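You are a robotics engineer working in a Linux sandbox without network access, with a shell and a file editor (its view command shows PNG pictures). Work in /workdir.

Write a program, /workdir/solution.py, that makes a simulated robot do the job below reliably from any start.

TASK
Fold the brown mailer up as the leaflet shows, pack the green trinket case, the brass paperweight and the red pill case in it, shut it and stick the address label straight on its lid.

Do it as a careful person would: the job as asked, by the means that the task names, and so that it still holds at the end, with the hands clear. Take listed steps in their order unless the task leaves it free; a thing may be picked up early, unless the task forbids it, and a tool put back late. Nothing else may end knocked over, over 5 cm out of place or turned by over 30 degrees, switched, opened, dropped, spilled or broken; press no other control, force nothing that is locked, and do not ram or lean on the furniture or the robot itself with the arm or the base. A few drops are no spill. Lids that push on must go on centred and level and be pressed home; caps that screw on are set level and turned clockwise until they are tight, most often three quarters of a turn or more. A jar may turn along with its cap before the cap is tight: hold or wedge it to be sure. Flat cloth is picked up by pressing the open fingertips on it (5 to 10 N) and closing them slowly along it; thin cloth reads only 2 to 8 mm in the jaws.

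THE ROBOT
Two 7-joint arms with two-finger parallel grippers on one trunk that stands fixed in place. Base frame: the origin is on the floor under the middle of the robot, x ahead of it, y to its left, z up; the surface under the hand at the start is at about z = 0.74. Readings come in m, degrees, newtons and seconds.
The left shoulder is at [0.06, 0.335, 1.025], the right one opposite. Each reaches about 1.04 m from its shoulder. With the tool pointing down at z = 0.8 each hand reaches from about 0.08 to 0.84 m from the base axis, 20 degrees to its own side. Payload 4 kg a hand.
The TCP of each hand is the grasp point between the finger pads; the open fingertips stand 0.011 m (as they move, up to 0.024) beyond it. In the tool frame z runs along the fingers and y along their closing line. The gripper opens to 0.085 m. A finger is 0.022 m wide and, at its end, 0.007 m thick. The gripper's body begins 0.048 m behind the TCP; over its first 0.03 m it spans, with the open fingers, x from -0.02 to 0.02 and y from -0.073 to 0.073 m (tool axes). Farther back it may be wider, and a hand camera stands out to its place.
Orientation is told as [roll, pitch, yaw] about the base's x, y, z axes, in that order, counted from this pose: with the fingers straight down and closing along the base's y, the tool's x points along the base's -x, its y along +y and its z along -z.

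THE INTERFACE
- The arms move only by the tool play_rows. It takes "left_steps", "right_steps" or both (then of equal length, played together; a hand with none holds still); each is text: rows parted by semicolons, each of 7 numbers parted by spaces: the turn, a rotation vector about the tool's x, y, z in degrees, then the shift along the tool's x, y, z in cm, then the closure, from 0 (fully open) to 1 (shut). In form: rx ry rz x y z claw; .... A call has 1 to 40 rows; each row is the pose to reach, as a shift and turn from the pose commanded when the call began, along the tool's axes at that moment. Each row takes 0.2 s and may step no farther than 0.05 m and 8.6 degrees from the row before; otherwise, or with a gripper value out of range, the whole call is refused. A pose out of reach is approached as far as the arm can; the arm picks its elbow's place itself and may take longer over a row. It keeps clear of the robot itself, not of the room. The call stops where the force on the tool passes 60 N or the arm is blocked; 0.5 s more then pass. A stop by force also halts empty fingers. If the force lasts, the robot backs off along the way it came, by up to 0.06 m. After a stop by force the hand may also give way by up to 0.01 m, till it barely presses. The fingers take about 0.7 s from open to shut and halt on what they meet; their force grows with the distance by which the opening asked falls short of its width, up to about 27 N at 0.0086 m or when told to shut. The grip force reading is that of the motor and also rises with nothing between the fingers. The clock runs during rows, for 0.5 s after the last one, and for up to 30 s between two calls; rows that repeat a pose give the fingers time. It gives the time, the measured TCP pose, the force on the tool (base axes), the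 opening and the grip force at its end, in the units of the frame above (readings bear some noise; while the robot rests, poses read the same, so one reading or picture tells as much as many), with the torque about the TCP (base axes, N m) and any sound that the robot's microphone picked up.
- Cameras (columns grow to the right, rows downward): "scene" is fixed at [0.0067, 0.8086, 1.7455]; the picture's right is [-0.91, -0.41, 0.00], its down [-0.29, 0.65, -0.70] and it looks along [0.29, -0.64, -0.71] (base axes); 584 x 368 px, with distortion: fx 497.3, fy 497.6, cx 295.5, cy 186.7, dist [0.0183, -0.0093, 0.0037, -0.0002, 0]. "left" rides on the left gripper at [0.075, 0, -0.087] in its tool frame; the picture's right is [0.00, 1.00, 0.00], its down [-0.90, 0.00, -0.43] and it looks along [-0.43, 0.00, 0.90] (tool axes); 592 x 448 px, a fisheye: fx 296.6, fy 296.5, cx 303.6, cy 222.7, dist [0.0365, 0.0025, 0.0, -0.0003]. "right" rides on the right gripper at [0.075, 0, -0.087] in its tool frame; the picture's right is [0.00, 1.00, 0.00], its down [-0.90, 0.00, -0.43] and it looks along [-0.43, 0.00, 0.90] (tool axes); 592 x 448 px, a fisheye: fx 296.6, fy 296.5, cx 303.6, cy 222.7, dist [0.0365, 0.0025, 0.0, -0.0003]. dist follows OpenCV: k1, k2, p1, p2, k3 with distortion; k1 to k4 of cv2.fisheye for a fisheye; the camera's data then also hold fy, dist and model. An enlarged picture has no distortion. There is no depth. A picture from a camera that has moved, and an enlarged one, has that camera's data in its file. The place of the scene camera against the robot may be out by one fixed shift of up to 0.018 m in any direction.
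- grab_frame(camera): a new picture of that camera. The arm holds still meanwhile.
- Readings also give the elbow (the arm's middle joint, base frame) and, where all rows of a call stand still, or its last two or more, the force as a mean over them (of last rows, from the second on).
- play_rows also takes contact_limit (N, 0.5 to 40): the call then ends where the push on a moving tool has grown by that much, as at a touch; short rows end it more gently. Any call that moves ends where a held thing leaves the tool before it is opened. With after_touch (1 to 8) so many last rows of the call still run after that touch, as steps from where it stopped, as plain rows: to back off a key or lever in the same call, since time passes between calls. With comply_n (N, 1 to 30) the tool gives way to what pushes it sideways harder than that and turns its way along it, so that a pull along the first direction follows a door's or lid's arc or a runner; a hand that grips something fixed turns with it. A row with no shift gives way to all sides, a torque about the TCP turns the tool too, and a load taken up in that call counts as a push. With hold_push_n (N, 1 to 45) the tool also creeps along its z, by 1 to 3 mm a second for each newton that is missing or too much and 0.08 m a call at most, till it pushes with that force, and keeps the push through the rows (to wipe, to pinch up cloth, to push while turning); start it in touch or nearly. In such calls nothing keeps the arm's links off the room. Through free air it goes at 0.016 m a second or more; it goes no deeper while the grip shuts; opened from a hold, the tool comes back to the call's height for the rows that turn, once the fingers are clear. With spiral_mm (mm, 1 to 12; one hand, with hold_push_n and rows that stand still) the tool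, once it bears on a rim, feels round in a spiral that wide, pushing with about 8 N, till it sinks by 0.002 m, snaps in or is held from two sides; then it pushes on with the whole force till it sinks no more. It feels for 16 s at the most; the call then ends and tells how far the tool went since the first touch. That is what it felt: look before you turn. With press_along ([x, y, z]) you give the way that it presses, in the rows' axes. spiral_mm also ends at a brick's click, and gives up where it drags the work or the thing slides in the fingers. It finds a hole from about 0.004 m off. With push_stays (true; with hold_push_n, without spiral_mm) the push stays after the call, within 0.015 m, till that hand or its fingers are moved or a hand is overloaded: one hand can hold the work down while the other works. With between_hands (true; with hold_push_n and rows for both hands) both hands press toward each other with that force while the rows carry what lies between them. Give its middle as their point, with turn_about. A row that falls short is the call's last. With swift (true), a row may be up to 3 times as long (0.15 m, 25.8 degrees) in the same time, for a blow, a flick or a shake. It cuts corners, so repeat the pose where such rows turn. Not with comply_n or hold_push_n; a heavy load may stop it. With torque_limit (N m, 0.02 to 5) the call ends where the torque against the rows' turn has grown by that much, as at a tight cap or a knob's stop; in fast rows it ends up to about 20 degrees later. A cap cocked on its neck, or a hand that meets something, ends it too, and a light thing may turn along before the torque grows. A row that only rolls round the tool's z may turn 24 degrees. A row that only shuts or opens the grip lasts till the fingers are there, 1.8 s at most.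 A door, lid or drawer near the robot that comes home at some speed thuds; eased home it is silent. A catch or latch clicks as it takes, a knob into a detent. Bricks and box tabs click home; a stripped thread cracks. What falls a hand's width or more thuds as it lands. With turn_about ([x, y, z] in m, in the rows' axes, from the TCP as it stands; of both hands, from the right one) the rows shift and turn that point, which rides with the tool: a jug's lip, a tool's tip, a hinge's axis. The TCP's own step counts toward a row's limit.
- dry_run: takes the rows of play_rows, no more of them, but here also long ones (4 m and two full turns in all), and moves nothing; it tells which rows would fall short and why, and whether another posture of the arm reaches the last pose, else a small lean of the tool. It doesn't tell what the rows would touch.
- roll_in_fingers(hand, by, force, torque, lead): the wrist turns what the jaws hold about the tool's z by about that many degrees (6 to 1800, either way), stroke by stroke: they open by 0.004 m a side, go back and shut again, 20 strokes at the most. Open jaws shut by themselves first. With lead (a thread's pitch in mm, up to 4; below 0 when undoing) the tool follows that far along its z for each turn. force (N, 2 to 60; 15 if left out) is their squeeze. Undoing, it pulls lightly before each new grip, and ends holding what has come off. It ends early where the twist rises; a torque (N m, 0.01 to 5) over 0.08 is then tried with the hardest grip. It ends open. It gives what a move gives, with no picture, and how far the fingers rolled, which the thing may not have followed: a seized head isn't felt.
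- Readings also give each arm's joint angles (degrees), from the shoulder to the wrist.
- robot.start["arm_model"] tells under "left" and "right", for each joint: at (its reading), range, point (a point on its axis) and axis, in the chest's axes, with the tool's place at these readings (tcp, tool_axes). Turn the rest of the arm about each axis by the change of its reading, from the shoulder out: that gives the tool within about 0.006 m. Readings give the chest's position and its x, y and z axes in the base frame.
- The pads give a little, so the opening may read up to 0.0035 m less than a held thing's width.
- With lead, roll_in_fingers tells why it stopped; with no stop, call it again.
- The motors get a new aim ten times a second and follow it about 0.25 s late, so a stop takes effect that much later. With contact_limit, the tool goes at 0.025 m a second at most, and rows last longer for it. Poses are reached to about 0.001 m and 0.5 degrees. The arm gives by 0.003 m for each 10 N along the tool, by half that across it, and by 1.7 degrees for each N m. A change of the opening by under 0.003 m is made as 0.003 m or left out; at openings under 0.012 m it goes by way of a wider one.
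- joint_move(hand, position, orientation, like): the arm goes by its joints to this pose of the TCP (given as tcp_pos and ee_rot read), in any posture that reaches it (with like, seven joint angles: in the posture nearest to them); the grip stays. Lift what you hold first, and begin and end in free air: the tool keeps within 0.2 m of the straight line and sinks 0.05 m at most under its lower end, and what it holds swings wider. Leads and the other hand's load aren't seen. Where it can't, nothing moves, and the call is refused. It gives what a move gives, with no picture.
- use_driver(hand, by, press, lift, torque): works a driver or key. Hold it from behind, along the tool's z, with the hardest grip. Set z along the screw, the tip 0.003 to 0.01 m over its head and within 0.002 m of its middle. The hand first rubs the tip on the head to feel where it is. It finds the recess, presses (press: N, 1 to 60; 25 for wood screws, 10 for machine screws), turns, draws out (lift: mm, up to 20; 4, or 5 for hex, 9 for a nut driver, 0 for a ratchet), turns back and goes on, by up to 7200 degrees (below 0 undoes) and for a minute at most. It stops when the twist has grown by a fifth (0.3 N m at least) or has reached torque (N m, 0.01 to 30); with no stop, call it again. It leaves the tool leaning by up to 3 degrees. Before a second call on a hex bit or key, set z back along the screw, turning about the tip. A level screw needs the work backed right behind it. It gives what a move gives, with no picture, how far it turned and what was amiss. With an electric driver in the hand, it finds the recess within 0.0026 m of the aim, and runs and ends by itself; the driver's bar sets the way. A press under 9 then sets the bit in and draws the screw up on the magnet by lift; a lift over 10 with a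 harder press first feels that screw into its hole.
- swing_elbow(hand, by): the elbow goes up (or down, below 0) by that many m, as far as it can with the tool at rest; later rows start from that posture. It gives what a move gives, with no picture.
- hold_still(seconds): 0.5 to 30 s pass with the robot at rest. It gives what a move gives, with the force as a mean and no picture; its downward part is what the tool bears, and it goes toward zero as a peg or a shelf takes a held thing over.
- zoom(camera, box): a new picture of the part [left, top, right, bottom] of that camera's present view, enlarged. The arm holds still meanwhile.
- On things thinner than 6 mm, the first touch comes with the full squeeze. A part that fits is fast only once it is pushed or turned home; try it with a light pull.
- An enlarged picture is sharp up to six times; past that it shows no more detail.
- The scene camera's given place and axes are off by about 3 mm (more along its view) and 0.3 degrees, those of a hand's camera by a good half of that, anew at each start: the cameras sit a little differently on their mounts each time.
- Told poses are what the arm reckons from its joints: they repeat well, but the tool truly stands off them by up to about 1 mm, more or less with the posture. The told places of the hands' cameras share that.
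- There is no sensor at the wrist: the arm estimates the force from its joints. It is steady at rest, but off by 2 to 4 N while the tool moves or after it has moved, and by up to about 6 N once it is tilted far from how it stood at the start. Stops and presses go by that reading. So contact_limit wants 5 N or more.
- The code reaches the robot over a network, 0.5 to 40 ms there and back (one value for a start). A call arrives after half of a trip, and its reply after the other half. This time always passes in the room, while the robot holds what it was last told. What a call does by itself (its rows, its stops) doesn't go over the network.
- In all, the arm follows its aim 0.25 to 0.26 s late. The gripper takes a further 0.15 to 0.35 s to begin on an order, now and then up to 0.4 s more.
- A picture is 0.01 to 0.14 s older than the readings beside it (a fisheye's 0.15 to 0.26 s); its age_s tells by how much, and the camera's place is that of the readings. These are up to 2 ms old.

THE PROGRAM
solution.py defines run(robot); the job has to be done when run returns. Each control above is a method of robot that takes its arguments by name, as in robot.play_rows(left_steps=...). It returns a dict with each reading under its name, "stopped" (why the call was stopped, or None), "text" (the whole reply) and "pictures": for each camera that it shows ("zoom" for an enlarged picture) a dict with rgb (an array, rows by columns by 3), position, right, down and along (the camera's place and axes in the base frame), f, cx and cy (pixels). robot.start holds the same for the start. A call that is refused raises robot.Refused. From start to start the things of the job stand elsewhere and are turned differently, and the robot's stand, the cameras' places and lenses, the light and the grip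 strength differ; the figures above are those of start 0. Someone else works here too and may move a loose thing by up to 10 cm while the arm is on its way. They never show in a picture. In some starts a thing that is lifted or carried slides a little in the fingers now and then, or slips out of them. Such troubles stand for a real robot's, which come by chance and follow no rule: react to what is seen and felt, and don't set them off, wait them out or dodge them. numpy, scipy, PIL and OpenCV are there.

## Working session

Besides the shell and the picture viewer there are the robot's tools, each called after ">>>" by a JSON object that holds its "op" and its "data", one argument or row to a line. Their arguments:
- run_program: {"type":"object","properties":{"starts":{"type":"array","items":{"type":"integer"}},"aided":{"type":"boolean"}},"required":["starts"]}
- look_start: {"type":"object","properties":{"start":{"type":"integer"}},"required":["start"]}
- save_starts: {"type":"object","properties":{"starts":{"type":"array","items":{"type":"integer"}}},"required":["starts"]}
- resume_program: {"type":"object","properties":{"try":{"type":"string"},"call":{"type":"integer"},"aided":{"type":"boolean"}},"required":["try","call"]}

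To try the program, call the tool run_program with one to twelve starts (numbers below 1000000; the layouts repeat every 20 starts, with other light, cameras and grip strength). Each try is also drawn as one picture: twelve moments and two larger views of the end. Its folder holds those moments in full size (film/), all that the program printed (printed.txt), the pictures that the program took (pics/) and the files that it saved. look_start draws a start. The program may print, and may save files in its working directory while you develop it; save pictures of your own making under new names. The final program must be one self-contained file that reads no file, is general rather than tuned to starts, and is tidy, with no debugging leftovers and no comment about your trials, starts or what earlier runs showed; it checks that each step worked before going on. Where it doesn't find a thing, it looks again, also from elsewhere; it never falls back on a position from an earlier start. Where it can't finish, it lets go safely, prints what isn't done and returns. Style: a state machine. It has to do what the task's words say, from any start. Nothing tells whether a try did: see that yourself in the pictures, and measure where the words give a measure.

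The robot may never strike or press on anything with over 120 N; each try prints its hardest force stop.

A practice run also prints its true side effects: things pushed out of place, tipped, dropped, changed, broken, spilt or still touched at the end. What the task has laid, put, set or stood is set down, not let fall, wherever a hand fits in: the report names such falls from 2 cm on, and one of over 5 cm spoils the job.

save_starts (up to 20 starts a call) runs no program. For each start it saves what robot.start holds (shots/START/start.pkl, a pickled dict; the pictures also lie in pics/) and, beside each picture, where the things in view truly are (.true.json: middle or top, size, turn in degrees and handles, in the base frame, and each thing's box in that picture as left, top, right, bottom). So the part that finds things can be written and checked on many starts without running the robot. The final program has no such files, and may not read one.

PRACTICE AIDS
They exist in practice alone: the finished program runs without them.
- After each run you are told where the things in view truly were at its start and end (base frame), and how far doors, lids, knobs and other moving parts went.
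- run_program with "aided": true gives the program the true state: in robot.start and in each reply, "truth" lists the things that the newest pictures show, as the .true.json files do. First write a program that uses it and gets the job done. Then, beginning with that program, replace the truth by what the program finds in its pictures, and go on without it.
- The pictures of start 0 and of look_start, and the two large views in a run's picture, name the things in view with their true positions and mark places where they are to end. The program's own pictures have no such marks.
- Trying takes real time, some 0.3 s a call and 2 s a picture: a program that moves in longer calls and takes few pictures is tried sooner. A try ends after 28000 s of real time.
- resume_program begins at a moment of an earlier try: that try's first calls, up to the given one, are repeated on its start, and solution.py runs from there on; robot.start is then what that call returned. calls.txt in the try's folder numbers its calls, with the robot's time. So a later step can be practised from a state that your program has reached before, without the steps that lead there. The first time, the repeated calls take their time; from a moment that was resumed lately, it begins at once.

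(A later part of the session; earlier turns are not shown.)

```bash
cd /workdir; cat dev/fake.py; cat dev/hooks.py; cat dev/dbg.py; cat /tmp/flip.py
```

```text
"""Offline kinematic stand-in: IK feasibility + hand/hand + hand/table clearance."""
import numpy as np, pickle, sys
from scipy.spatial.transform import Rotation as Rot
sys.path.insert(0, '/workdir/dev')
from lay import load
R0 = np.diag([-1.0, 1.0, -1.0])
def rod(a, t):
    K = np.array([[0,-a[2],a[1]],[a[2],0,-a[0]],[-a[1],a[0],0]])
    return np.eye(3)+np.sin(t)*K+(1-np.cos(t))*K@K
class Arm:
    def __init__(s, m):
        s.q0=np.radians(m['at']); s.lim=np.radians(m['range']); s.pt=np.array(m['point'])+[0,0,1.0247]
        s.ax=np.array(m['axis']); s.ax/=np.linalg.norm(s.ax,axis=1)[:,None]
        s.tcp=np.array(m['tcp'])+[0,0,1.0247]; s.R=Rot.from_matrix(np.array(m['tool_axes']).T).as_matrix(); s.q=s.q0.copy()
    def fk(s,q):
        R=np.eye(3); t=np.zeros(3); P=[];A=[]
        for i in range(7):
            P.append(R@s.pt[i]+t); A.append(R@s.ax[i])
            r=rod(s.ax[i],q[i]-s.q0[i]); t=t+R@(s.pt[i]-r@s.pt[i]); R=R@r
        p=R@s.tcp+t; P=np.array(P);A=np.array(A)
        return p,R@s.R,np.vstack([np.cross(A,p-P).T,A.T]),P
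    def ik(s,p,R,q,it=25,null=True):
        q=q.copy()
        for k in range(it):
            pp,RR,J,P=s.fk(q); e=np.r_[p-pp,0.3*Rot.from_matrix(R@RR.T).as_rotvec()]; J=J*np.array([1,1,1,.3,.3,.3])[:,None]
            lo=q-s.lim[:,0]; hi=s.lim[:,1]-q; m=np.radians(15)
            g=np.maximum(0,m-lo)-np.maximum(0,m-hi)
            if np.abs(e).max()<2e-4 and (k>=3 or not g.any()): break
            free=np.ones(7)
            for _ in range(3):
                Jf=J*free; Ji=Jf.T@np.linalg.inv(Jf@Jf.T+2e-5*np.eye(6)); dq=Ji@e
                if null and k<3: dq+=np.clip((np.diag(free)-Ji@Jf)@g*0.5,-0.03,0.03)
                bad=((q+dq<s.lim[:,0])|(q+dq>s.lim[:,1]))&(free>0)&(np.minimum(lo,hi)<1e-6)
                if not bad.any(): break
                free[bad]=0
            dq*=min(1,0.3/max(1e-9,np.abs(dq).max())); q=np.clip(q+dq,s.lim[:,0],s.lim[:,1])
        pp,RR,_,_=s.fk(q)
        return q,np.linalg.norm(p-pp)*1000,np.degrees(Rot.from_matrix(R@RR.T).magnitude())
    def margin(s,q=None):
        q=s.q if q is None else q
        m=np.degrees(np.minimum(q-s.lim[:,0],s.lim[:,1]-q)); return m.min(),int(m.argmin())+1
def reach(w): return np.sqrt(57.5**2-(w/2-5.5)**2)-33.2
def boxes(w):
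    """(lo,hi) boxes in the tool frame about the TCP, mm"""
    t=reach(w); h=w/2; B=[]
    for sg in (1,-1):
        def add(x,y0,y1,z0,z1): B.append(([-x,min(sg*y0,sg*y1),z0],[x,max(sg*y0,sg*y1),z1]))
        add(11,h,h+7,t-8,t); add(11,h,h+12,t-38,t-8); add(14,h,h+29,t-52,t-39)
        yo=63+10*w/85; y0=h+31
        for k in range(4):
            z1=t-52+(-70-(t-52))*k/4; z0=t-52+(-70-(t-52))*(k+1)/4
            add(17,max(0,h*(1-k/3)),y0+(yo-y0)*(k+1)/4,z0,z1)
    B+=[([-20,-35,-80],[20,35,-44]),([-20,-42-31*w/85,-95],[20,42+31*w/85,-70]),([-37,-26,-300],[37,26,-78]),([-26,-40,-300],[26,40,-78]),
        ([60,-18,-116],[98,18,-76]),([37,-12,-118],[62,12,-100]),([-58,-16,-124],[-35,16,-81]),([37,-46,-183],[82,46,-136])]
    return np.array(B,float)
def cloud(w,step=8):
    out=[]
    for lo,hi in boxes(w):
        g=[np.linspace(lo[i],hi[i],max(2,int((hi[i]-lo[i])/step)+1)) for i in range(3)]
        G=np.stack(np.meshgrid(*g,indexing='ij'),-1).reshape(-1,3)
        out.append(G[(np.isclose(G,lo)|np.isclose(G,hi)).sum(1)>=2])
    return np.vstack(out)
_C={}
def hand_points(p,R,w):
    k=round(w/2)*2
    if k not in _C: _C[k]=cloud(min(k,85))
    return p+_C[k]@R.T
def dist(points,p,R,w,detail=False):
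    B=boxes(w); L=(points-p)@R
    d=np.maximum(B[None,:,0]-L[:,None],L[:,None]-B[None,:,1])
    D=np.linalg.norm(np.maximum(d,0),axis=2)+np.minimum(d.max(2),0)
    if detail:
        i,j=np.unravel_index(D.argmin(),D.shape); return D[i,j],i,L[i]
    return D.min()
class Fake:
    class Refused(Exception): pass
    def __init__(s,n):
        s.start,s.T=load(n); s.n=n; s.start['truth']=list(s.T.values()); s.clock=0; s.notes=[]; s.tag=''; s.calls=0
        s.arm={h:Arm(s.start['arm_model'][h]) for h in ('left','right')}
        s.cmd={h:(np.array(s.start[h+'_tcp_pos']),Rot.from_euler('xyz',s.start[h+'_ee_rot'],degrees=True).as_matrix()@R0,85.) for h in s.arm}
        s.stats={}; s.trace=[]; s.boxes=[]
        e,s.leaflet=pickle.load(open('/workdir/dev/tables.pkl','rb'))[n]; s.edge=e or 280.
        if n==18: s.leaflet=s.leaflet[:0]
    def reply(s):
        r={'stopped':None,'text':'','clock':s.clock,'pictures':s.start['pictures'],'truth':s.start['truth']}
        for h,(p,R,w) in s.cmd.items():
            r[h+'_tcp_pos']=p.tolist(); r[h+'_ee_rot']=Rot.from_matrix(R@R0).as_euler('xyz',degrees=True).tolist()
            r[h+'_force']=[0,0,0]; r[h+'_moment']=[0,0,0]; r[h+'_gripper_width']=w/1000; r[h+'_gripper_force']=0; r[h+'_joint angles']=np.degrees(s.arm[h].q).tolist()
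        return r
    def check(s,errs):
        st=s.stats.setdefault(s.tag,{'err':(0,''),'margin':(999,''),'hh':999,'table':(999,'')})
        for h,e in errs.items():
            st['err']=max(st['err'],(e,h[0])); m,j=s.arm[h].margin(); st['margin']=min(st['margin'],(m,h[0]+str(j)))
        (pl,Rl,wl),(pr,Rr,wr)=s.cmd['left'],s.cmd['right']
        Lp,Rp=hand_points(pl*1000,Rl,wl),hand_points(pr*1000,Rr,wr)
        if np.linalg.norm(pl-pr)<0.45: st['hh']=min(st['hh'],dist(Lp,pr*1000,Rr,wr))
        S={}
        for h,a in s.arm.items():
            p,R,_,P=a.fk(a.q); pts=[P[1],P[3],P[5],p-R[:,2]*0.13]
            S[h]=np.vstack([np.linspace(pts[i],pts[i+1],14) for i in range(3)])*1000
        st['aa']=min(st.get('aa',999),np.linalg.norm(S['left'][:,None]-S['right'][None],axis=2).min()-100)
        for P,(p,R,w),h in ((Lp,s.cmd['left'],'l'),(Rp,s.cmd['right'],'r')):
            far=((P-p*1000)@R[:,2])<reach(w)-9
            st['table']=min(st['table'],(P[far,2].min()-min(740,P[:,2].min()),h))
        if s.job.table and 'label' not in s.job.tag and 'take' not in s.tag:
            for P in (Lp,Rp):
                Q=s.job.table.label.local(P)
                for lo,hi in (((-40,8,0),(40,138,88)),((-30,-42,73),(30,42,77))):
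                    st['disp']=min(st.get('disp',999),np.linalg.norm(np.maximum(np.maximum(np.array(lo)-Q,Q-hi),0),axis=1).min())
        s.boxes.append((s.job.box.origin,s.job.box.yaw)); s.trace.append((s.tag,dict(s.cmd),{h:np.degrees(a.q) for h,a in s.arm.items()}))
    def play_rows(s,left_steps=None,right_steps=None,**k):
        s.calls+=1
        rows={h:np.array([[float(v) for v in r.split()] for r in t.split(';')]) for h,t in (('left',left_steps),('right',right_steps)) if t}
        base=dict(s.cmd); n=len(next(iter(rows.values()))); assert n<=40
        for i in range(n):
            errs={}
            for h,r in rows.items():
                p0,Rb,_=base[h]; p=p0+Rb@r[i,3:6]/100; R=Rb@Rot.from_rotvec(r[i,:3],degrees=True).as_matrix()
                lim=3 if k.get('swift') else 1
                assert np.linalg.norm(p-s.cmd[h][0])<=0.05*lim and np.degrees(Rot.from_matrix(R@s.cmd[h][1].T).magnitude())<=8.6*lim,(s.tag,'step')
                s.cmd[h]=(p,R,85*(1-r[i,6])); a=s.arm[h]; a.q,ep,er=a.ik(p,R,a.q); errs[h]=max(ep,er)
            s.check(errs)
        s.clock+=0.2*n+0.5
        return s.reply()
    def joint_move(s,hand,position,orientation,like=None):
        s.calls+=1
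        a=s.arm[hand]; p=np.array(position); R=Rot.from_euler('xyz',orientation,degrees=True).as_matrix()@R0
        seeds=[np.radians(like)] if like is not None else [np.r_[a.q[:6],a.q[6]+d] for d in (0,-2,2,-4,4)]
        best=min((a.ik(p,R,np.clip(q,a.lim[:,0],a.lim[:,1]),80) for q in seeds),key=lambda r:(max(r[1:])>0.5,np.abs(r[0]-a.q).sum()))
        a.q=best[0]; s.cmd[hand]=(p,R,s.cmd[hand][2]); s.check({hand:max(best[1:])}); s.clock+=3
        return s.reply()
    def hold_still(s,seconds): s.clock+=seconds; return s.reply()
    def grab_frame(s,camera): return s.reply()
    def report(s,all=False):
        out=[]
        for t,v in s.stats.items():
            bad=[]
            if v['err'][0]>0.8: bad.append('ERR %s%.0f'%(v['err'][1],v['err'][0]))
            if v['margin'][0]<4 or all: bad.append('j:%s=%.0f'%(v['margin'][1],v['margin'][0]))
            if v['hh']<8 or all: bad.append('hh=%.0f'%v['hh'])
            if v['aa']<25 or all: bad.append('aa=%.0f'%v['aa'])
            if v['table'][0]<2 or all: bad.append('tab:%s=%.0f'%(v['table'][1],v['table'][0]))
            if v.get('disp',99)<15: bad.append('disp=%.0f'%v['disp'])
            if bad: out.append('%s[%s]'%(t,' '.join(bad)))
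        return 't=%.0f '%s.clock+' '.join(s.notes+out)
if __name__=='__main__':
    import importlib.util, os
    spec=importlib.util.spec_from_file_location('sol','/workdir/solution.py'); m=importlib.util.module_from_spec(spec); spec.loader.exec_module(m)
    os.makedirs('/tmp/fk',exist_ok=True); os.chdir('/tmp/fk')
    al='-a' in sys.argv
    for n in [int(a) for a in sys.argv[1:] if a!='-a'] or range(20):
        f=Fake(n)
        if os.environ.get('POSE'):
            x,y,a=map(float,os.environ['POSE'].split(',')); f.T['brown mailer'].update(centre=[x/1000,y/1000,0.741],yaw=a)
        m.FAKE=f
        try: m.run(f)
        except m.Trouble as e: f.notes.append('TROUBLE %s %s'%(f.tag,e))
        print(n,f.report(al),flush=True); pickle.dump((f.trace,f.boxes),open('trace%d.pkl'%n,'wb'))


class Dev(Job):
    """records every look, logs vision against truth, falls back on truth when GUIDE is set"""
    def __init__(self, robot):
        Job.__init__(self, robot); self.k = 0; self.T = {}; self.step = 0; self.tag = ''
        if RESUME:
            self.__dict__.update(loads(RESUME['self'])); robot.n = RESUME['n']; self.arms.command = self.__dict__.pop('cmd')
    def save(self):
        keep = {k: v for k, v in self.__dict__.items() if k not in ('robot', 'arms', 'seen')}; keep['cmd'] = self.arms.command
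        pickle.dump(dict(n=self.robot.n, self=dumps(keep)), open('state_%d.pkl' % self.step, 'wb'))
    def views(self, hands=HANDS):
        self.robot.shots = []
        V = Job.views(self, hands); self.k += 1; self.T = {}
        for r in self.robot.shots: self.T.update({t['name']: t for t in r.get('truth') or []})
        pickle.dump(dumps(dict(tag=self.tag, hands=list(hands), reading={k: v for k, v in self.arms.reading.items() if k not in ('pictures', 'truth')}, T=self.T, lens=self.lens,
            pics=[{**r['pictures'][h], 'rgb': cv2.imencode('.png', r['pictures'][h]['rgb'])[1]} for h, r in zip(hands, self.robot.shots)],
            mailer=self.mailer, unsure=self.unsure, items=self.items, table=self.table)), open('look_%03d.pkl' % self.k, 'wb'))
        return V
    def look(self):
        t = time.process_time(); unsure = [c[0] for c in self.unsure]; moved = 0; note = ''
        try: moved = Job.look(self)
        except Trouble:
            note = 'LOST'
            if not GUIDE: log(' %d LOST' % self.k); raise
            self.unsure = []
        m = self.T.get('brown mailer'); s = self.mailer
        if m:
            e = self.box.local(vec(*m['centre'])*1000)[:2]; ey = wrap(m['yaw']-s['yaw']); note += ' e%.0f,%.0f,%.0f' % (*e, ey) if np.abs(e).max() > 2.5 or abs(ey) > 1.3 else ''
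            if m['tilt']: note += ' tilt%d' % m['tilt']
            if GUIDE and (np.abs(e).max() > 3.5 or abs(ey) > 2):
                s.update(x=m['centre'][0]*1000, y=m['centre'][1]*1000, yaw=m['yaw']); self.box = frame_of(s); note += ' GUIDED'; moved = 0
        for n in MAILER.creases:
            t = self.T.get('brown mailer ' + TRUE_NAME.get(n, n))
            if t and (n in unsure or abs(t['now']-s[n]) > 13):
                note += ' %s=%.0f/%.0f' % (short(n), t['now'], s[n])
                if GUIDE and abs(t['now']-s[n]) > 13: s[n] = t['now']
            elif n in unsure and 'ear' not in n: note += ' %s=?/%.0f' % (short(n), s[n])
        if note or moved > 6: log(' %d%s%s' % (self.k, note.replace('-0,', '0,'), ' mv%.0f' % moved if moved > 6 else ''))
        return moved
    def world_move(self, paths, speed=150.0, **options):
        f = FAULTS.get(int(os.getcwd().split('start')[-1].split('_')[0]), {}) if GUIDE == 0 and FAULTS else {}
        step = int(re.match(r'\d+', self.tag).group()); what = f.get(step); self.count = getattr(self, 'count', {})
        n = self.count[step] = self.count.get(step, 0) + 1
        if isinstance(what, tuple) and self.held and speed == 150 and options.get('carrying') and 'right' in paths:
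            del f[step]; p = paths['right'][0]; q = p.moved(self.box.point(*what) - self.box.point(215, -25, 72))
            self.arms.go({'right': [p, q]}, 150); self.arms.go({'right': [q.opened(p.opening + 22)] * 3}); self.arms.go({'right': [q] * 3})
            log(' FAULTDROP'); raise Trouble('fault')
        Job.world_move(self, paths, speed, **options)
        if step == 19 and speed == 30: log(' F', *[int(self.arms.force(h)[2]) for h in HANDS])
        if isinstance(what, int) and n == what: log(' FAULT%d' % n); raise Trouble('fault')
    def stick_label(self):
        log(' way', self.label_hold); Job.stick_label(self)
    def draw_to_place(self, name):
        log(' draw'); Job.draw_to_place(self, name)
    def check_grip(self, name):
        if not self.holds(name): log(' w%.1f' % self.arms.width('right'))
        Job.check_grip(self, name)
    def pick(self, name, tilts):
        f, tilt = Job.pick(self, name, tilts); t = self.T.get(name)
        log(' ' + name[0] + ('(%.0f,%.0f)' % tuple(f.local(vec(*t['centre'])*1000)[:2]) if t and np.abs(f.local(vec(*t['centre'])*1000)[:2]).max() > 3 else ''))
        return f, tilt
    def look_inside(self, name):
        Job.look_inside(self, name); p = self.packed.get(name); t = self.T.get(name)
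        log(' in', p and '(%.0f,%.0f)' % tuple(p.origin[:2]), t and '/(%.0f,%.0f,%.0f)' % tuple(self.box.local(vec(*t['centre'])*1000)))
    def held_label(self, views):
        p = Job.held_label(self, views); g = label_grip(*self.label_hold)
        log(' held', p and '%.0f,%.0f,%.1f' % (*(p.tip-g.tip)[:2], rotvec(p.axes @ g.axes.T)[2])); return p
    def lift_edge(self, hand, hinge, outward, *a):
        lag = self.arms.lag
        def spy(h): log(' lag%.0f' % (lag(h) @ self.box.axes @ outward)); return lag(h)
        self.arms.lag = spy
        try: Job.lift_edge(self, hand, hinge, outward, *a)
        finally: del self.arms.lag
    def check_closing(self):
        log(' c%.0f/%.0f' % (self.arms.lag('right')[2], np.linalg.norm(self.arms.force('left')))); Job.check_closing(self)
    def carry_along(self, goal, *a):
        log(' goal(%.0f,%.0f,%.0f)' % (*goal.origin[:2], goal.yaw)); Job.carry_along(self, goal, *a)
    def survey(self):
        Job.survey(self)
        log(' edge', self.table.edge, 'leaf', self.table.leaflet[:, 0].min(initial=9999), 'items', len(self.items))


class Sim(Job):
    """kinematics only: no pictures"""
    tag = ''
    def save(self): pass
    def views(self, hands=HANDS): return []
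    def look(self): self.seen = []; self.unsure = []; return 0
    def survey(self):
        T = FAKE.T; F = lambda n: Frame((*vec(*T[n]['centre'][:2])*1000, TABLE), T[n]['yaw'])
        for side, hand in HAND_OF.items(): self.arms.jump(hand, Pose(vec(480, -side * 250, TABLE + 300), TOOL_DOWN), POSTURE)
        self.box = F('brown mailer'); self.mailer = blank = MAILER.lying(*self.box.origin[:2], self.box.yaw)
        self.look_from_above(430, 220, 340, 10)
        for inward in (10, 95): self.look_from_above(min(max(blank["x"] + 90, 470), 610), 185, 200, inward, blank["y"])
        self.table = Table(FAKE.edge, F('address label'), FAKE.leaflet); self.items = {n: F(n) for n in ITEM_SIZE}
        g = globals(); g['find_items'] = lambda v, k, w: dict(k); g['fit'] = lambda v, b, s, *a: (s, 1, {}); g['print'] = lambda *a: None
        self.arms.width = lambda h: self.arms.command[h].opening + 10 if self.arms.command[h].opening else 3
    def watch_label(self, views): return 0
    def held_label(self, views): return label_grip(*self.label_hold)
    def check_closing(self): pass
    def sight_items(self): return dict(self.items)
    def look_inside(self, name):
        self.travel({"right": Pose(vec(20, -20, 135), leaning(1, 8), 60)}); self.travel({"right": self.ready(1).opened(60)})
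        self.packed[name] = Frame((*(PACKING[name][0] + vec(PACKING[name][2], 0)), 0), 0)
    def side_wall(self, side):
        self.clicks[side] = 2; Job.side_wall(self, side); self.mailer.update({n: 90.0 for n in MAILER.creases if n.startswith(HAND_OF[side]) and 'ear' in n})
    def press_lid(self):
        try: Job.press_lid(self)
        except Trouble: pass
    def carry_along(self, goal, *a):
        FAKE.notes.append('(%.0f,%.0f,%.0f)' % (*goal.origin[:2], goal.yaw)); Job.carry_along(self, goal, *a)


def run(robot):
    if not FAKE: robot = Spy(robot)
    J = (Sim if FAKE else Dev)(robot); names = list(STATES)
    i = 0 if FAKE else J.step; fails = {}; upset = False
    while i < min(len(names), LAST_STEP + 1):
        action, args, stage, nxt = STATES[names[i]]; J.tag = '%d%s' % (i, action.__name__[:6]); action = getattr(J, action.__name__)
        if FAKE: FAKE.tag = J.tag; FAKE.job = J; action(*args); i += 1; continue
        log('\n%s #%d t%.0f:' % (J.tag, robot.n, J.arms.reading['clock']))
        try:
            if upset: J.recover(stage); log(' RECOVERED')
            upset = False; action(*args); i = J.step = i + 1; J.save()
        except (Trouble, robot.Refused) as e:
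            fails[i] = fails.get(i, 0) + 1; upset = True
            log(' TROUBLE', str(e)[:70]); snap(robot, 'trouble_%d_%d' % (i, fails[i]), ('scene', 'left', 'right'))
            if fails[i] >= 3: J.give_up(); return
            if getattr(e, 'back_to', None): i = J.step = names.index(e.back_to)


import pickle, time, io, os
np.set_printoptions(precision=1, suppress=True, linewidth=200)
FAKE = None
TRUE_NAME = {'flap': 'tuck flap', 'left wing': 'left lid wing', 'right wing': 'right lid wing'}
def short(n): return {'lid': 'LID', 'flap': 'TF'}.get(n) or ''.join(w[0] for w in n.split())
class _P(pickle.Pickler):
    def persistent_id(s, o):
        if type(o).__name__ in ('Pose', 'Frame', 'Table'): return (type(o).__name__, dumps(o.__dict__))
class _U(pickle.Unpickler):
    def persistent_load(s, p):
        o = object.__new__(globals()[p[0]]); o.__dict__.update(loads(p[1])); return o
def dumps(o): f = io.BytesIO(); _P(f).dump(o); return f.getvalue()
def loads(b): return _U(io.BytesIO(b)).load()
def snap(robot, name, cams=('scene',)):
    for c in cams: cv2.imwrite('%s_%s.png' % (name, c[0]), robot.grab_frame(camera=c)['pictures'][c]['rgb'][:, :, ::-1])
def log(*a):
    with open('log.txt', 'a') as f: print(*a, file=f, end='')
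class Spy:
    def __init__(self, robot):
        self._r = robot; self.start = robot.start; self.Refused = robot.Refused; self.n = 0; self.shots = []
    def __getattr__(self, name):
        f = getattr(self._r, name)
        def call(**k):
            self.n += 1
            r = f(**k)
            if name == 'grab_frame': self.shots.append(r)
            else:
                with open('trace.txt', 'a') as t:
                    print(self.n, name[:4], 't%.0f' % r['clock'], *['%s%s F%s w%.1f q%s' % (h[0], np.int32(np.round(np.array(r[h+'_tcp_pos'])*1000)), np.int32(r[h+'_force']), r[h+'_gripper_width']*1000, ','.join('%.0f' % a for a in r[h+'_joint angles'])) for h in HANDS], file=t)
            known = ('clock', 'left_', 'right_', 'chest', 'left joints', 'right joints', 'stops so far', 'taken')
            extra = [re.sub(r'stopped in row (\d+) \((.).*held thing.*', r'lost\2\1', l).replace('out of reach, approached as far as the arm can', 'OOR').replace(' (1 is at the shoulder)', '')[:130] for l in r['text'].split('\n') if not l.startswith(known)]
            extra = [l.replace('heard: ', '').replace('click, click', 'cc') for l in extra if not l.startswith('lost')]
            if extra and name not in ('zoom', 'dry_run'): log(' {#%d %s}' % (self.n, '|'.join(extra)))
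            return r
        return call
import sys,glob,re,numpy as np
sys.path.insert(0,'/workdir/dev')
from fake import Arm
from lay import load
import pickle
st,_=load(0); A={h:Arm(st['arm_model'][h]) for h in ('left','right')}
res={}; clr={}
for d in sorted(glob.glob('/workdir/runs/'+sys.argv[1]+'*')):
    txt=open(d+'/log.txt').read(); edge=float(re.search(r'edge ([0-9.]+)',txt).group(1))
    steps=[(int(m.group(2)),int(m.group(1))) for m in re.finditer(r'^(\d+)[a-z_]+ #(\d+)',txt,re.M)]
    name=d.split('/')[-1].replace('start','')[1:]
    for l in open(d+'/trace.txt'):
        n=int(l.split()[0]); s=max([x for x in steps if x[0]<n],default=(0,0))[1]
        for h,q in zip(A,re.findall(r'q([-0-9,]+)',l)):
            q=np.array(q.split(','),float); p,R,J,P=A[h].fk(np.radians(q)); P=P*1000
            S=np.vstack([np.linspace(P[1],P[3],15),np.linspace(P[3],P[5],12)])
            c=np.hypot(np.maximum(0,edge-S[:,0]),np.maximum(0,S[:,2]-740)).min()-50
            if c<clr.get((s,h),(75,))[0]: clr[s,h]=(c,name,n,np.int32(q))
            if s and s<18 and (q[5]<-5 or abs(q[4])>110): res.setdefault((h[0],name),set()).add(s)
for k,v in sorted(res.items()): print(k[0],k[1],sorted(v),end='; ')
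print()
for k,v in sorted(clr.items()): print(k,'%.0f'%v[0],*v[1:])
```

```bash
cd /workdir; cat dev/shapes.py dev/vision.py
```

```text
# The mailer's own frame (mm): origin under the middle of its floor, x along the front wall to the right, y toward the lid.
TABLE = 740.0
CARD = 3.0
HALF_DEPTH, WALL = 56.5, 58.0
EAR_HINGE, SIDE_HINGE, TOP_HINGE, INNER_HINGE, SIDE_END = 100.0, 103.0, 161.0, 168.3, 224.5
WING_HINGE, WING_END, WING_MIDDLE = 92.0, 141.0, 182.0
LID_LENGTH, FLAP_LENGTH = 109.0, 52.5
LABEL_WIDTH, LABEL_LENGTH, LABEL_HEIGHT = 60.0, 84.0, 75.0
LID_TOP = WALL + CARD - 1
LABEL_SPOT = vec(20, -2, LID_TOP)
HAND_OF = {1: "right", -1: "left"}
END_OF = {-1: "front", 1: "back"}


def rectangle(left, front, right, back):
    return [(left, front), (right, front), (right, back), (left, back)]


def mirrored(half):
    return list(half) + [(-x, y) for x, y in reversed(half)]


def circle(radius):
    return [(radius * cos(a), radius * sin(a)) for a in range(0, 360, 15)]


class Panel:
    """A flat piece, given as it lies unfolded, that may hinge on its parent along a crease."""

    def __init__(self, name, outline, parent=None, crease=(0, 0), outward=(1, 0)):
        self.name, self.parent = name, parent
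        self.crease, self.axis = vec(*crease, 0), np.cross(vec(*outward, 0), Z)
        corners = np.array(outline, float)
        if cv2.contourArea(corners.astype(np.float32), True) < 0:
            corners = corners[::-1]
        ring, points, tangents = [], [], []
        for a, b in zip(corners, np.roll(corners, -1, 0)):
            count = max(1, round(np.linalg.norm(b - a) / 6))
            ring += [a + (b - a) * k / count for k in range(0, count, 3)]
            points += [a + (b - a) * (k + 0.5) / count for k in range(count)]
            tangents += [unit(b - a)] * count
        self.ring, self.points, self.tangents = (np.pad(v, ((0, 0), (0, 1))) for v in (ring, points, tangents))


class Body:
    """Hinged panels. A state gives the plane that the body lies on, its place there and the angle of each crease."""

    def __init__(self, panels, thickness, sign):
        self.panels, self.thickness, self.sign = panels, thickness, sign
        self.creases = [p.name for p in panels if p.parent]
        self.owner = np.concatenate([[i] * len(p.points) for i, p in enumerate(panels)])
        self.points = np.vstack([p.points for p in panels])
        self.tangents = np.vstack([p.tangents for p in panels])

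    def lying(self, x, y, yaw, height=0.0):
        plane = np.eye(3), (TABLE + height + self.thickness / 2) * Z
        return {"plane": plane, "x": float(x), "y": float(y), "yaw": float(yaw), **dict.fromkeys(self.creases, 0.0)}

    def placed(self, state):
        """Axes and origin of each panel."""
        frames = {}
        for p in self.panels:
            if p.parent:
                axes, origin = frames[p.parent]
                fold = turn(p.axis, state[p.name])
                frames[p.name] = axes @ fold, origin + axes @ (p.crease - fold @ p.crease)
            else:
                axes, origin = state["plane"]
                sag = cv2.Rodrigues(np.radians([state.get("pitch", 0.0), state.get("roll", 0.0), 0.0]))[0]
                frames[p.name] = axes @ sag @ turn(Z, state["yaw"]), origin + axes @ vec(state["x"], state["y"], state.get("z", 0))
        return frames

    def carry(self, state, points, owner):
        axes, origins = (np.array(v) for v in zip(*self.placed(state).values()))
        return np.einsum("nij,nj->ni", axes[owner], points) + origins[owner]

    def rings(self, state):
        return [p.ring @ axes.T + origin for p, (axes, origin) in zip(self.panels, self.placed(state).values())]


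def mailer_panels():
    rim, fold, tip = HALF_DEPTH + WALL, HALF_DEPTH + WALL + LID_LENGTH, HALF_DEPTH + WALL + LID_LENGTH + FLAP_LENGTH
    notch = [(10, -rim), (7, 7 - rim), (2, 10 - rim)]
    ear = [(EAR_HINGE, 60), (150, 60), (152.5, 62), (152.5, 96.5), (127, 110.5), (EAR_HINGE, 112)]
    wing = [(WING_HINGE, 117), (108, 124), (123, 135), (134, 148), (WING_END, 163), (WING_END, 201), (WING_HINGE, 217)]
    panels = [
        Panel("floor", rectangle(-SIDE_HINGE, -HALF_DEPTH, SIDE_HINGE, HALF_DEPTH)),
        Panel("front wall", mirrored([(EAR_HINGE, -HALF_DEPTH), (EAR_HINGE, -rim)] + notch), "floor", (0, -HALF_DEPTH), (0, -1)),
        Panel("back wall", rectangle(-EAR_HINGE, HALF_DEPTH, EAR_HINGE, rim), "floor", (0, HALF_DEPTH), (0, 1)),
        Panel("lid", rectangle(-WING_HINGE, rim, WING_HINGE, fold), "back wall", (0, rim), (0, 1)),
        Panel("flap", mirrored([(87.5, fold), (87.5, tip - 20), (85, tip - 10), (77.5, tip - 2.5), (67.5, tip)]),
              "lid", (0, fold), (0, 1))]
    for side, hand in HAND_OF.items():
        def add(name, outline, parent, crease, end=1):
            panels.append(Panel(hand + " " + name, [(side * x, end * y) for x, y in outline], parent, (side * crease, 0), (side, 0)))

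        for end, name in END_OF.items():
            add(name + " ear", ear, name + " wall", EAR_HINGE, end)
        add("outer wall", rectangle(SIDE_HINGE, -58, TOP_HINGE, 58), "floor", SIDE_HINGE)
        add("wall top", [(TOP_HINGE, -58), (INNER_HINGE, -54), (INNER_HINGE, 54), (TOP_HINGE, 58)], hand + " outer wall", TOP_HINGE)
        add("inner wall", [(INNER_HINGE, -54), (SIDE_END, -51), (SIDE_END, 51), (INNER_HINGE, 54)], hand + " wall top", INNER_HINGE)
        add("wing", wing, "lid", WING_HINGE)
    return panels


MAILER = Body(mailer_panels(), CARD, "card")
LABEL = Body([Panel("label", rectangle(-LABEL_WIDTH / 2, -LABEL_LENGTH / 2, LABEL_WIDTH / 2, LABEL_LENGTH / 2))], 0.0, "paper")
GREEN, BRASS, RED = "green trinket case", "brass paperweight", "red pill case"
ITEM_SIZE = {GREEN: (40.0, 72.0), BRASS: (43.0, 43.0), RED: (48.0, 48.0)}
ITEM_HEIGHT = 18.0
ITEM_BODY = {name: Body([Panel(name, circle(w / 2) if w == l else rectangle(-w / 2, -l / 2, w / 2, l / 2))], 0.0, "item")
             for name, (w, l) in ITEM_SIZE.items()}
INSIDE, OUTSIDE = (-93, -53, 93, 53), (-105, -59, 105, 59)


def frame_of(state):
    return Frame((state["x"], state["y"], TABLE), state["yaw"])


def clearance(frame, rectangles, points):
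    """How far each point lies outside all the rectangles; negative inside."""
    local = frame.local(np.reshape(points, (-1, 3)))[:, None, :2]
    sides = np.array(rectangles, float)
    beyond = np.maximum(sides[:, :2] - local, local - sides[:, 2:])
    return (np.linalg.norm(np.maximum(beyond, 0), axis=2) + np.minimum(beyond.max(2), 0)).min(1)


LENS_ERRORS = ("right", "down", "along", "pitch", "pan", "roll")


def hand_spheres(pose, elbow):
    """Balls (centre, radius) that together cover a hand and its forearm."""
    half, tip = max(pose.opening, 0.0) / 2, finger_reach(max(pose.opening, 0.0))
    balls = [(0, 0, -78, 40), (0, 0, -130, 48), (-44, 0, -102, 30), (80, 0, -97, 32), (58, -22, -160, 38), (58, 22, -160, 38)]
    for s in (-1, 1):
        balls += [(0, s * (half + 5), tip - d, 14) for d in (6, 18, 30)]
        balls += [(0, s * (half + 16), tip - 47, 20), (0, s * (half / 2 + 36), -55, 23), (0, s * (half / 3 + 42), -76, 25)]
    balls += [(0, 0, -d, 50) for d in (180, 220, 265, WRIST_LENGTH)]
    balls = np.array(balls, float)
    centres = pose.tcp + balls[:, :3] @ pose.axes.T
    return np.vstack([centres, np.linspace(centres[-1], elbow, 8)]), np.concatenate([balls[:, 3], np.full(8, 55.0)])


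class View:
    """A picture of a hand's fisheye camera, with the parts that the robot itself hides."""

    def __init__(self, hand, picture, spheres, lens):
        self.hand, self.lens = hand, lens
        self.told_place = 1000 * np.array(picture["position"], float)
        self.told_axes = np.column_stack([unit(picture[k]) for k in ("right", "down", "along")])
        self.focal, self.middle = vec(picture["f"], picture["fy"]), vec(picture["cx"], picture["cy"])
        self.distortion = np.concatenate([np.array(picture["dist"][:4], float)[::-1], [1.0]])
        red, green, blue = cv2.split(np.log(cv2.GaussianBlur(np.asarray(picture["rgb"], np.float32), (0, 0), 0.8) + 4))
        self.colour = cv2.merge([red - green, green - blue, green])
        self.open = self.unhidden(*spheres)
        self.signs = {}

    def camera(self, lens=None):
        error = np.array([(lens or self.lens)[self.hand, k] for k in LENS_ERRORS])
        return self.told_place + self.told_axes @ error[:3], self.told_axes @ cv2.Rodrigues(np.radians(error[3:]))[0]

    def project(self, points, lens=None):
        place, axes = self.camera(lens)
        rays = (points - place) @ axes
        across = np.hypot(rays[..., 0], rays[..., 1]) + 1e-9
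        angle = np.minimum(np.arctan2(across, rays[..., 2]), 1.9)
        return self.middle + self.focal * rays[..., :2] * (angle * np.polyval(self.distortion, angle ** 2) / across)[..., None]

    def unhidden(self, centres, radii):
        mask = np.zeros(self.colour.shape[:2], np.uint8)
        cv2.circle(mask, tuple(int(v) for v in self.middle), int(1.03 * self.focal[0]), 1, -1)
        place = self.camera()[0]
        for centre, radius in zip(centres, radii):
            distance = np.linalg.norm(centre - place)
            ray = (centre - place) / distance
            spread = math.asin(min(1.0, radius / distance))
            if distance > 1.15 * radius and math.acos(ray @ self.told_axes[:, 2]) - spread < 1.1:
                axes = aim(ray, self.told_axes[:, 0] + 0.01 * Z)
                rim = ray * math.cos(spread) + np.array(circle(math.sin(spread))) @ axes[:, :2].T
                cv2.fillPoly(mask, [np.int32(self.project(place + rim))], 0)
        return mask

    @staticmethod
    def sample(image, pixels):
        flat = np.asarray(pixels, np.float32).reshape(-1, 2)
        padded = np.resize(flat, (len(flat) // 1000 + 1, 1000, 2))
        values = cv2.remap(image, padded, None, cv2.INTER_LINEAR)
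        return values.reshape(-1, *image.shape[2:])[:len(flat)].reshape(pixels.shape[:-1] + image.shape[2:])

    def outline(self, body, state):
        """The pixels that the body would cover."""
        mask = np.zeros_like(self.open)
        rings = body.rings(state)
        pixels = np.int32(np.round(16 * self.project(np.vstack(rings))))
        for polygon in np.split(pixels, np.cumsum([len(r) for r in rings[:-1]])):
            cv2.fillPoly(mask, [polygon], 1, shift=4)
        return mask

    def learn_table(self, mailer=None):
        """Notes the table's colour, and from it what looks like card, paper or a thing to pack."""
        ground = np.stack(np.meshgrid(np.arange(385, 735, 8.0), np.arange(-640, 400, 8.0), [TABLE]), -1).reshape(-1, 3)
        pixels = self.project(ground)
        free = self.open if mailer is None else self.open & (1 - cv2.dilate(self.outline(MAILER, mailer), np.ones((9, 9))))
        seen = self.sample(free, pixels) > 0
        if seen.sum() < 40:
            self.open[:] = 0
            seen[:] = True
        colour = self.colour - np.float32(np.median(self.sample(self.colour, pixels[seen]), 0))
        redness, yellowness, light = cv2.split(colour)
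        tint = np.hypot(redness, yellowness - np.clip(yellowness, 0, 0.07))
        self.relative = colour
        self.signs = {"card": np.clip((yellowness - 0.5 * redness) / 0.065, -0.5, 1.6),
                      "paper": np.clip((light - yellowness) / 0.7, -0.5, 1.6),
                      "item": np.clip(np.maximum(tint / 0.13, (light - 0.2) / 0.4), 0, 1.2)}
        return self


def outline_samples(view, body, state, only_seen=True):
    """The edge points of the body that lie on its outline in the view: owners, points, pixels and outward normals."""
    def pixels(points):
        return view.project(body.carry(state, points, body.owner))

    middle = pixels(body.points)
    along = pixels(body.points + body.tangents) - middle
    normal = along[:, ::-1] * (1, -1) / (np.linalg.norm(along, axis=1)[:, None] + 1e-9)
    normal *= np.sign(np.sum(normal * (pixels(body.points + np.cross(body.tangents, Z)) - middle), 1))[:, None]
    face = np.sign(np.sum(normal * (pixels(body.points + Z) - middle), 1))
    points = body.points + np.outer(face * body.thickness / 2, Z)
    edge = pixels(points)
    cover = view.outline(body, state)
    keep = np.linalg.norm(along, axis=1) > 0.25
    for start, step, covered in ((edge, 2, 0), (edge, 5, 0), (middle, -3, 1)):
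        keep &= view.sample(cover, start + step * normal) == covered
        if only_seen:
            keep &= view.sample(view.open, start + 2 * step * normal) > 0
    return body.owner[keep], points[keep], edge[keep], normal[keep]


def edge_offsets(view, sign, edge, normal, reach):
    """How far outward (pixels) the picture shows each edge; NaN where it shows none."""
    steps = np.arange(-reach - 3, reach + 4)
    grid = edge[:, None, None] + normal[:, None, None] * steps[:, None, None] + (normal[:, ::-1] * (1, -1))[:, None, None] * vec(-2, 0, 2)[:, None]

    def sides(image):
        windows = np.lib.stride_tricks.sliding_window_view(view.sample(image, grid).mean(2), 7, axis=1)
        return windows[..., :3] @ vec(0.3, 0.35, 0.35), windows[..., 4:] @ vec(0.35, 0.35, 0.3)

    inside, outside = sides(view.signs[sign])
    drop = 0.55 * (inside - outside) + 0.75 * np.tanh(np.abs(np.subtract(*sides(view.relative[..., 2]))) / 0.25)
    usable = (inside > 0.25) & (inside > outside) & (view.sample(view.open, grid[:, 3:-3, 1]) > 0)
    merit = np.minimum(drop, 1.0) * usable * (1 - 0.4 * (steps[3:-3] / reach) ** 2) + 0.05 * drop
    best = np.clip(merit.argmax(1), 1, 2 * reach - 1)
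    rows = np.arange(len(edge))
    before, peak, after = (drop[rows, best + k] for k in (-1, 0, 1))
    fine = np.clip((after - before) / np.maximum(2 * (2 * peak - before - after), 1e-3), -1, 1)
    return np.where((peak > 0.4) & usable[rows, best], best - reach + fine, np.nan)


def fit(views, body, state, slack, reaches=(12, 8, 5, 4)):
    """Lays the body's outline on the edges in the views.

    `slack` tells for each free entry of the state, or of the cameras' errors, how far off it may be.
    Returns the new state, the share of the outline that matches, and how far off each entry may still be.
    """
    names, spread = list(slack), np.array(list(slack.values()), float)
    state = {**state, **views[0].lens}
    prior = np.array([state[n] for n in names])
    matched, doubt = 0.0, spread
    for reach in reaches:
        slopes, errors, total = [np.zeros((0, len(names)))], [np.zeros(0)], 0
        for view in views:
            owner, points, edge, normal = outline_samples(view, body, state)
            if len(edge) < 4:
                continue
            offset = edge_offsets(view, body.sign, edge, normal, reach)
            world = body.carry(state, points, owner)
            scale = np.hypot(0.7, 0.7 * view.focal[0] / np.linalg.norm(world - view.told_place, axis=1))
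            base = view.project(world, state)
            columns = []
            for name in names:
                nudged = {**state, name: state[name] + 0.1}
                moved = world if name in view.lens else body.carry(nudged, points, owner)
                columns.append(np.sum((view.project(moved, nudged) - base) * normal, 1) / 0.1)
            found = np.isfinite(offset)
            slopes.append((np.column_stack(columns) / scale[:, None])[found])
            errors.append(((offset + np.sum((edge - base) * normal, 1)) / scale)[found])
            total += len(edge)
        slopes, errors = np.vstack(slopes), np.concatenate(errors)
        now = np.array([state[n] for n in names])
        step = np.zeros(len(names))
        for width in (reach, reach / 2, reach / 4, 1.0):
            weight = 0.25 / (1 + ((errors - slopes @ step) / max(width, 1.0)) ** 2)
            information = slopes.T @ (slopes * weight[:, None]) + np.diag(spread ** -2)
            step = np.linalg.solve(information, slopes.T @ (weight * errors) + (prior - now) / spread ** 2)
        state.update(zip(names, (now + step).tolist()))
        views[0].lens.update({n: state[n] for n in names if n in views[0].lens})
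        matched = np.sum(np.abs(errors - slopes @ step) < 2) / max(total, 12)
        doubt = np.sqrt(np.diag(np.linalg.inv(information)))
    return {n: v for n, v in state.items() if n not in views[0].lens}, matched, dict(zip(names, doubt))


class Map:
    """A level plane at a height over the table, cut into square cells."""

    def __init__(self, low, high, cell, height=0.0):
        self.low, self.cell = np.array(low, float), cell
        xs, ys = (np.arange(a, b, cell, dtype=float) for a, b in zip(low, high))
        self.points = np.stack(np.meshgrid(xs, ys, [TABLE + height]), -1)[:, :, 0]

    def read(self, view, image):
        return view.sample(image, view.project(self.points))

    def merged(self, views, sign):
        """The mean of a sign over the views that show each cell, and which cells are shown at all."""
        seen = [self.read(v, v.open) for v in views]
        total = sum(self.read(v, v.signs[sign]) * s for v, s in zip(views, seen))
        return np.float32(total / np.maximum(sum(seen), 1)), sum(seen) > 0

    def place(self, cell):
        return self.low + self.cell * np.asarray(cell, float)

    def footprint(self, body, x, y, yaw):
        cells = [np.int32(np.round((ring[:, :2] - self.low) / self.cell)) for ring in body.rings(body.lying(x, y, yaw))]
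        return cv2.fillPoly(np.zeros(self.points.shape[:2], np.uint8), cells, 1)

    def match(self, image, body, yaws, band):
        """Where the flat body stands out most from a band around it."""
        size = int((np.linalg.norm(body.points, axis=1).max() + band) / self.cell) + 2
        kernel = cv2.getStructuringElement(cv2.MORPH_ELLIPSE, (2 * round(band / self.cell) + 1,) * 2)
        padded = cv2.copyMakeBorder(image, *[size] * 4, cv2.BORDER_CONSTANT)
        best = (-np.inf,)
        for yaw in yaws:
            mask = np.zeros((2 * size + 1,) * 2, np.float32)
            for ring in body.rings(body.lying(0, 0, yaw)):
                cv2.fillPoly(mask, [np.int32(np.round(ring[:, :2] / self.cell + size))], 1)
            inner, outer = mask - cv2.erode(mask, kernel), cv2.dilate(mask, kernel) - mask
            _, score, _, cell = cv2.minMaxLoc(cv2.matchTemplate(padded, inner / inner.sum() - outer / outer.sum(), cv2.TM_CCORR))
            best = max(best, (score, *self.place(cell), yaw))
        return best[1:]


PLACE = {"x": 12.0, "y": 12.0, "yaw": 6.0}
SAG = {"z": 3.0, "pitch": 8.0, "roll": 8.0}


def find_blank(views):
    plane = Map((130, -640), (950, 560), 4)
    image, seen = plane.merged(views, "card")
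    x, y, yaw = plane.match(np.float32(np.where(seen, np.clip(image, 0, 1), 0.3)), MAILER, range(-180, 180, 4), 14)
    state, matched, _ = fit(views, MAILER, MAILER.lying(x, y, yaw), PLACE)
    return state if matched > 0.6 else None


def swept(views, state, creases):
    """The state in which the creases, turned alike, cover the most card and the least of anything else."""
    gains = [np.float32((2 * np.clip(v.signs["card"], 0, 1) - 1) * v.open) for v in views]

    def merit(trial):
        covered = sum(cv2.sumElems(cv2.bitwise_and(g, g, mask=v.outline(MAILER, trial)))[0] for v, g in zip(views, gains))
        return covered - 3 * abs(trial[creases[0]] - state[creases[0]])

    lowest = 0 if "wall" in creases[0] else -60
    return max([state] + [{**state, **dict.fromkeys(creases, float(a))} for a in range(lowest, 125, 5)], key=merit)


def shifted(views, state, reach, step):
    """The place nearby at which the mailer's outline agrees best with the views."""
    shifts = np.stack(np.meshgrid(*[np.arange(-reach, reach + 1, step, dtype=float)] * 2, [0.0]), -1).reshape(-1, 3)
    best = (-np.inf, 0.0, 0.0, 0.0)
    probes = []
    for view in views:
        owner, points, edge, normal = (v[::3] for v in outline_samples(view, MAILER, state, False))
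        if len(edge):
            gap = normal * (0.6 * step * view.focal[0] / np.linalg.norm(MAILER.carry(state, points, owner) - view.told_place, axis=1))[:, None]
            probes.append((view, owner, points, gap, np.float32(np.clip(view.signs["card"], 0, 1))))
    for yaw in state["yaw"] + np.arange(-reach, reach + 1, step) / 3:
        score = np.zeros(len(shifts))
        for view, owner, points, gap, card in probes:
            pixels = view.project(MAILER.carry({**state, "yaw": yaw}, points, owner) + shifts[:, None])
            seen = view.sample(view.open, pixels - gap) * view.sample(view.open, pixels + gap)
            score += np.sum(seen * (view.sample(card, pixels - gap) - view.sample(card, pixels + gap)), 1)
        best = max(best, (score.max(), *shifts[score.argmax(), :2], yaw))
    return {**state, "x": state["x"] + best[1], "y": state["y"] + best[2], "yaw": best[3]}


def track_mailer(views, state, unsure):
    """Follows the mailer from its last state; `unsure` lists the groups of creases that may have changed much."""
    best = None, 0.0
    for searches in ((), ((24, 8),), ((120, 15), (16, 8))):
        guess = state
        for reach, step in searches:
            guess = shifted(views, guess, reach, step)
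        for creases in unsure:
            guess = swept(views, guess, creases)
        bent = {n: 4.0 for n in MAILER.creases if guess[n] % 90}
        guess, matched, doubt = fit(views, MAILER, guess, {**PLACE, **bent})
        if matched > best[1] and max(doubt[n] for n in PLACE) < 2:
            best = guess, matched
        if best[1] > 0.8:
            break
    return best


def find_label(views, low=(220, -60), high=(780, 560)):
    """The label that waits on its dispenser, with its free end toward the robot."""
    plane = Map(low, high, 3, LABEL_HEIGHT)
    found = []
    for view in views:
        image, seen = plane.merged([view], "paper")
        image = cv2.morphologyEx(np.clip(image, 0, 1), cv2.MORPH_CLOSE, np.ones((3, 3)))
        x, y, yaw = plane.match(np.float32(np.where(seen, image, 0.4)), LABEL, range(-170, -5, 6), 9)
        state, matched, doubt = fit([view], LABEL, LABEL.lying(x, y, yaw, LABEL_HEIGHT), PLACE, (6, 4, 4))
        if matched > 0.7 and max(doubt.values()) < 2.5:
            found.append((doubt["yaw"] / matched ** 2, state))
    return min(found, key=lambda f: f[0])[1] if found else None


def find_table_edge(views):
    plane = Map((150, -560), (450, 380), 3)
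    steps = []
    for view in views:
        warmth = plane.read(view, view.relative[..., 0] + view.relative[..., 1])
        seen = plane.read(view, view.open) > 0
        step = np.clip(warmth[:, 3:] - warmth[:, :-3], -0.3, 0.3)
        steps.append(np.where(seen[:, 3:] & seen[:, :-3], step, 0))
    profile = np.vstack(steps).mean(0)
    return plane.place((profile.argmax() + 1.5, 0))[0] if profile.max() > 0.04 else None


def find_leaflet(views, dispenser):
    """Points of the table that the white leaflet stands on or hides."""
    plane = Map((560, -640), (960, 560), 8)
    points = []
    for view in views:
        white = (plane.read(view, view.signs["paper"]) > 0.7) & (plane.read(view, view.open) > 0)
        white &= np.linalg.norm(plane.points - dispenser, axis=2) > 130
        count, parts, sizes, _ = cv2.connectedComponentsWithStats(np.uint8(white))
        points.append(plane.points[np.isin(parts, [i for i in range(1, count) if sizes[i, 4] * plane.cell ** 2 > 5000])])
    return np.vstack(points)


def find_blobs(view, plane):
    """Small things that stand out from table and card, each with the name that its colour tells, if any."""
    mask = cv2.morphologyEx(np.uint8(plane.read(view, view.signs["item"]) > 0.7), cv2.MORPH_CLOSE, np.ones((3, 3)))
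    colour, seen = plane.read(view, view.relative), plane.read(view, view.open) > 0
    paper = plane.read(view, view.signs["paper"])
    blobs = []
    for contour in cv2.findContours(mask, cv2.RETR_EXTERNAL, cv2.CHAIN_APPROX_NONE)[0]:
        hull = cv2.convexHull(contour)
        centre, sides, angle = cv2.minAreaRect(hull)
        width, length = sorted((np.array(sides) + 0.8) * plane.cell)
        if not (30 < width < 68 and length < 100 and cv2.contourArea(contour) > 0.6 * cv2.contourArea(hull)):
            continue
        inside = cv2.fillConvexPoly(np.zeros_like(mask), hull, 1)
        rim, around = (cv2.dilate(inside, np.ones((size, size))) > inside for size in (3, 13))
        if not seen[rim].all() or np.mean(paper[around] > 0.7) > 0.25:
            continue
        redness, yellowness, light = np.median(colour[(inside & mask) > 0], 0)
        if length > 68 and redness < -0.12 and (yellowness > 0 or length > 1.55 * width):
            name = GREEN
        elif redness > 0.05 and yellowness < 0.09:
            name = RED
        elif yellowness > 0.14 and redness < 0.06 and width < 50:
            name = BRASS
        elif light > 0.1 and 36 < width < 54 and length < 64:
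            name = None
        else:
            continue
        blobs.append((name, Frame((*plane.place(centre), TABLE), angle + 90 * (sides[0] > sides[1]))))
    return blobs


def find_items(views, known, wanted):
    """The things to pack that the views show whole.

    One that glares is told by where it was last, or by being the only round one of the `wanted` that is still missing.
    """
    plane = Map((220, -760), (860, 200), 1.5, ITEM_HEIGHT / 2)
    blobs = [(np.linalg.norm(place.origin - v.told_place), name, place) for v in views for name, place in find_blobs(v, plane)]
    blobs.sort(key=lambda blob: -blob[0])
    found = {name: place for _, name, place in blobs if name}
    for _, name, place in blobs:
        if name is None:
            near = [n for n, p in {**known, **found}.items() if np.linalg.norm(p.origin - place.origin) < 25]
            names = near or [n for n in (BRASS, RED) if n in wanted and n not in found]
            name = names[0] if len(names) == 1 and GREEN not in names else None
        if name:
            found[name] = place
    return found


def find_inside(view, box, name, packed):
    """Where the item lies in the open box, beside the `packed` ones; places are in the box's own frame.

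    The pill case is carried in over the paperweight, so it is also sought on top of that, by its colour.
    """
    for below, enough in ((0.0, 0.7), (ITEM_HEIGHT, 0.45))[:2 if name == RED else 1]:
        plane = Map(box.origin[:2] - 130, box.origin[:2] + 130, 2, below + ITEM_HEIGHT)
        image = np.clip(plane.read(view, view.signs["item"]), 0, 1)
        image *= clearance(box, [INSIDE], plane.points).reshape(image.shape) < 0
        if below:
            redness, yellowness, _ = cv2.split(plane.read(view, view.relative))
            image *= (redness > 0.05) & (yellowness < 0.09)
        else:
            for other, place in packed.items():
                taken = plane.footprint(ITEM_BODY[other], *box.point(place.origin)[:2], box.yaw + place.yaw)
                image[cv2.dilate(taken, np.ones((5, 5))) > 0] *= 0.4
        x, y, yaw = plane.match(image, ITEM_BODY[name], range(0, 180, 10 if name == GREEN else 180), 10)
        if image[plane.footprint(ITEM_BODY[name], x, y, yaw) > 0].mean() > enough:
            return Frame(box.local(vec(x, y, TABLE + below)), yaw - box.yaw)
    return None
```

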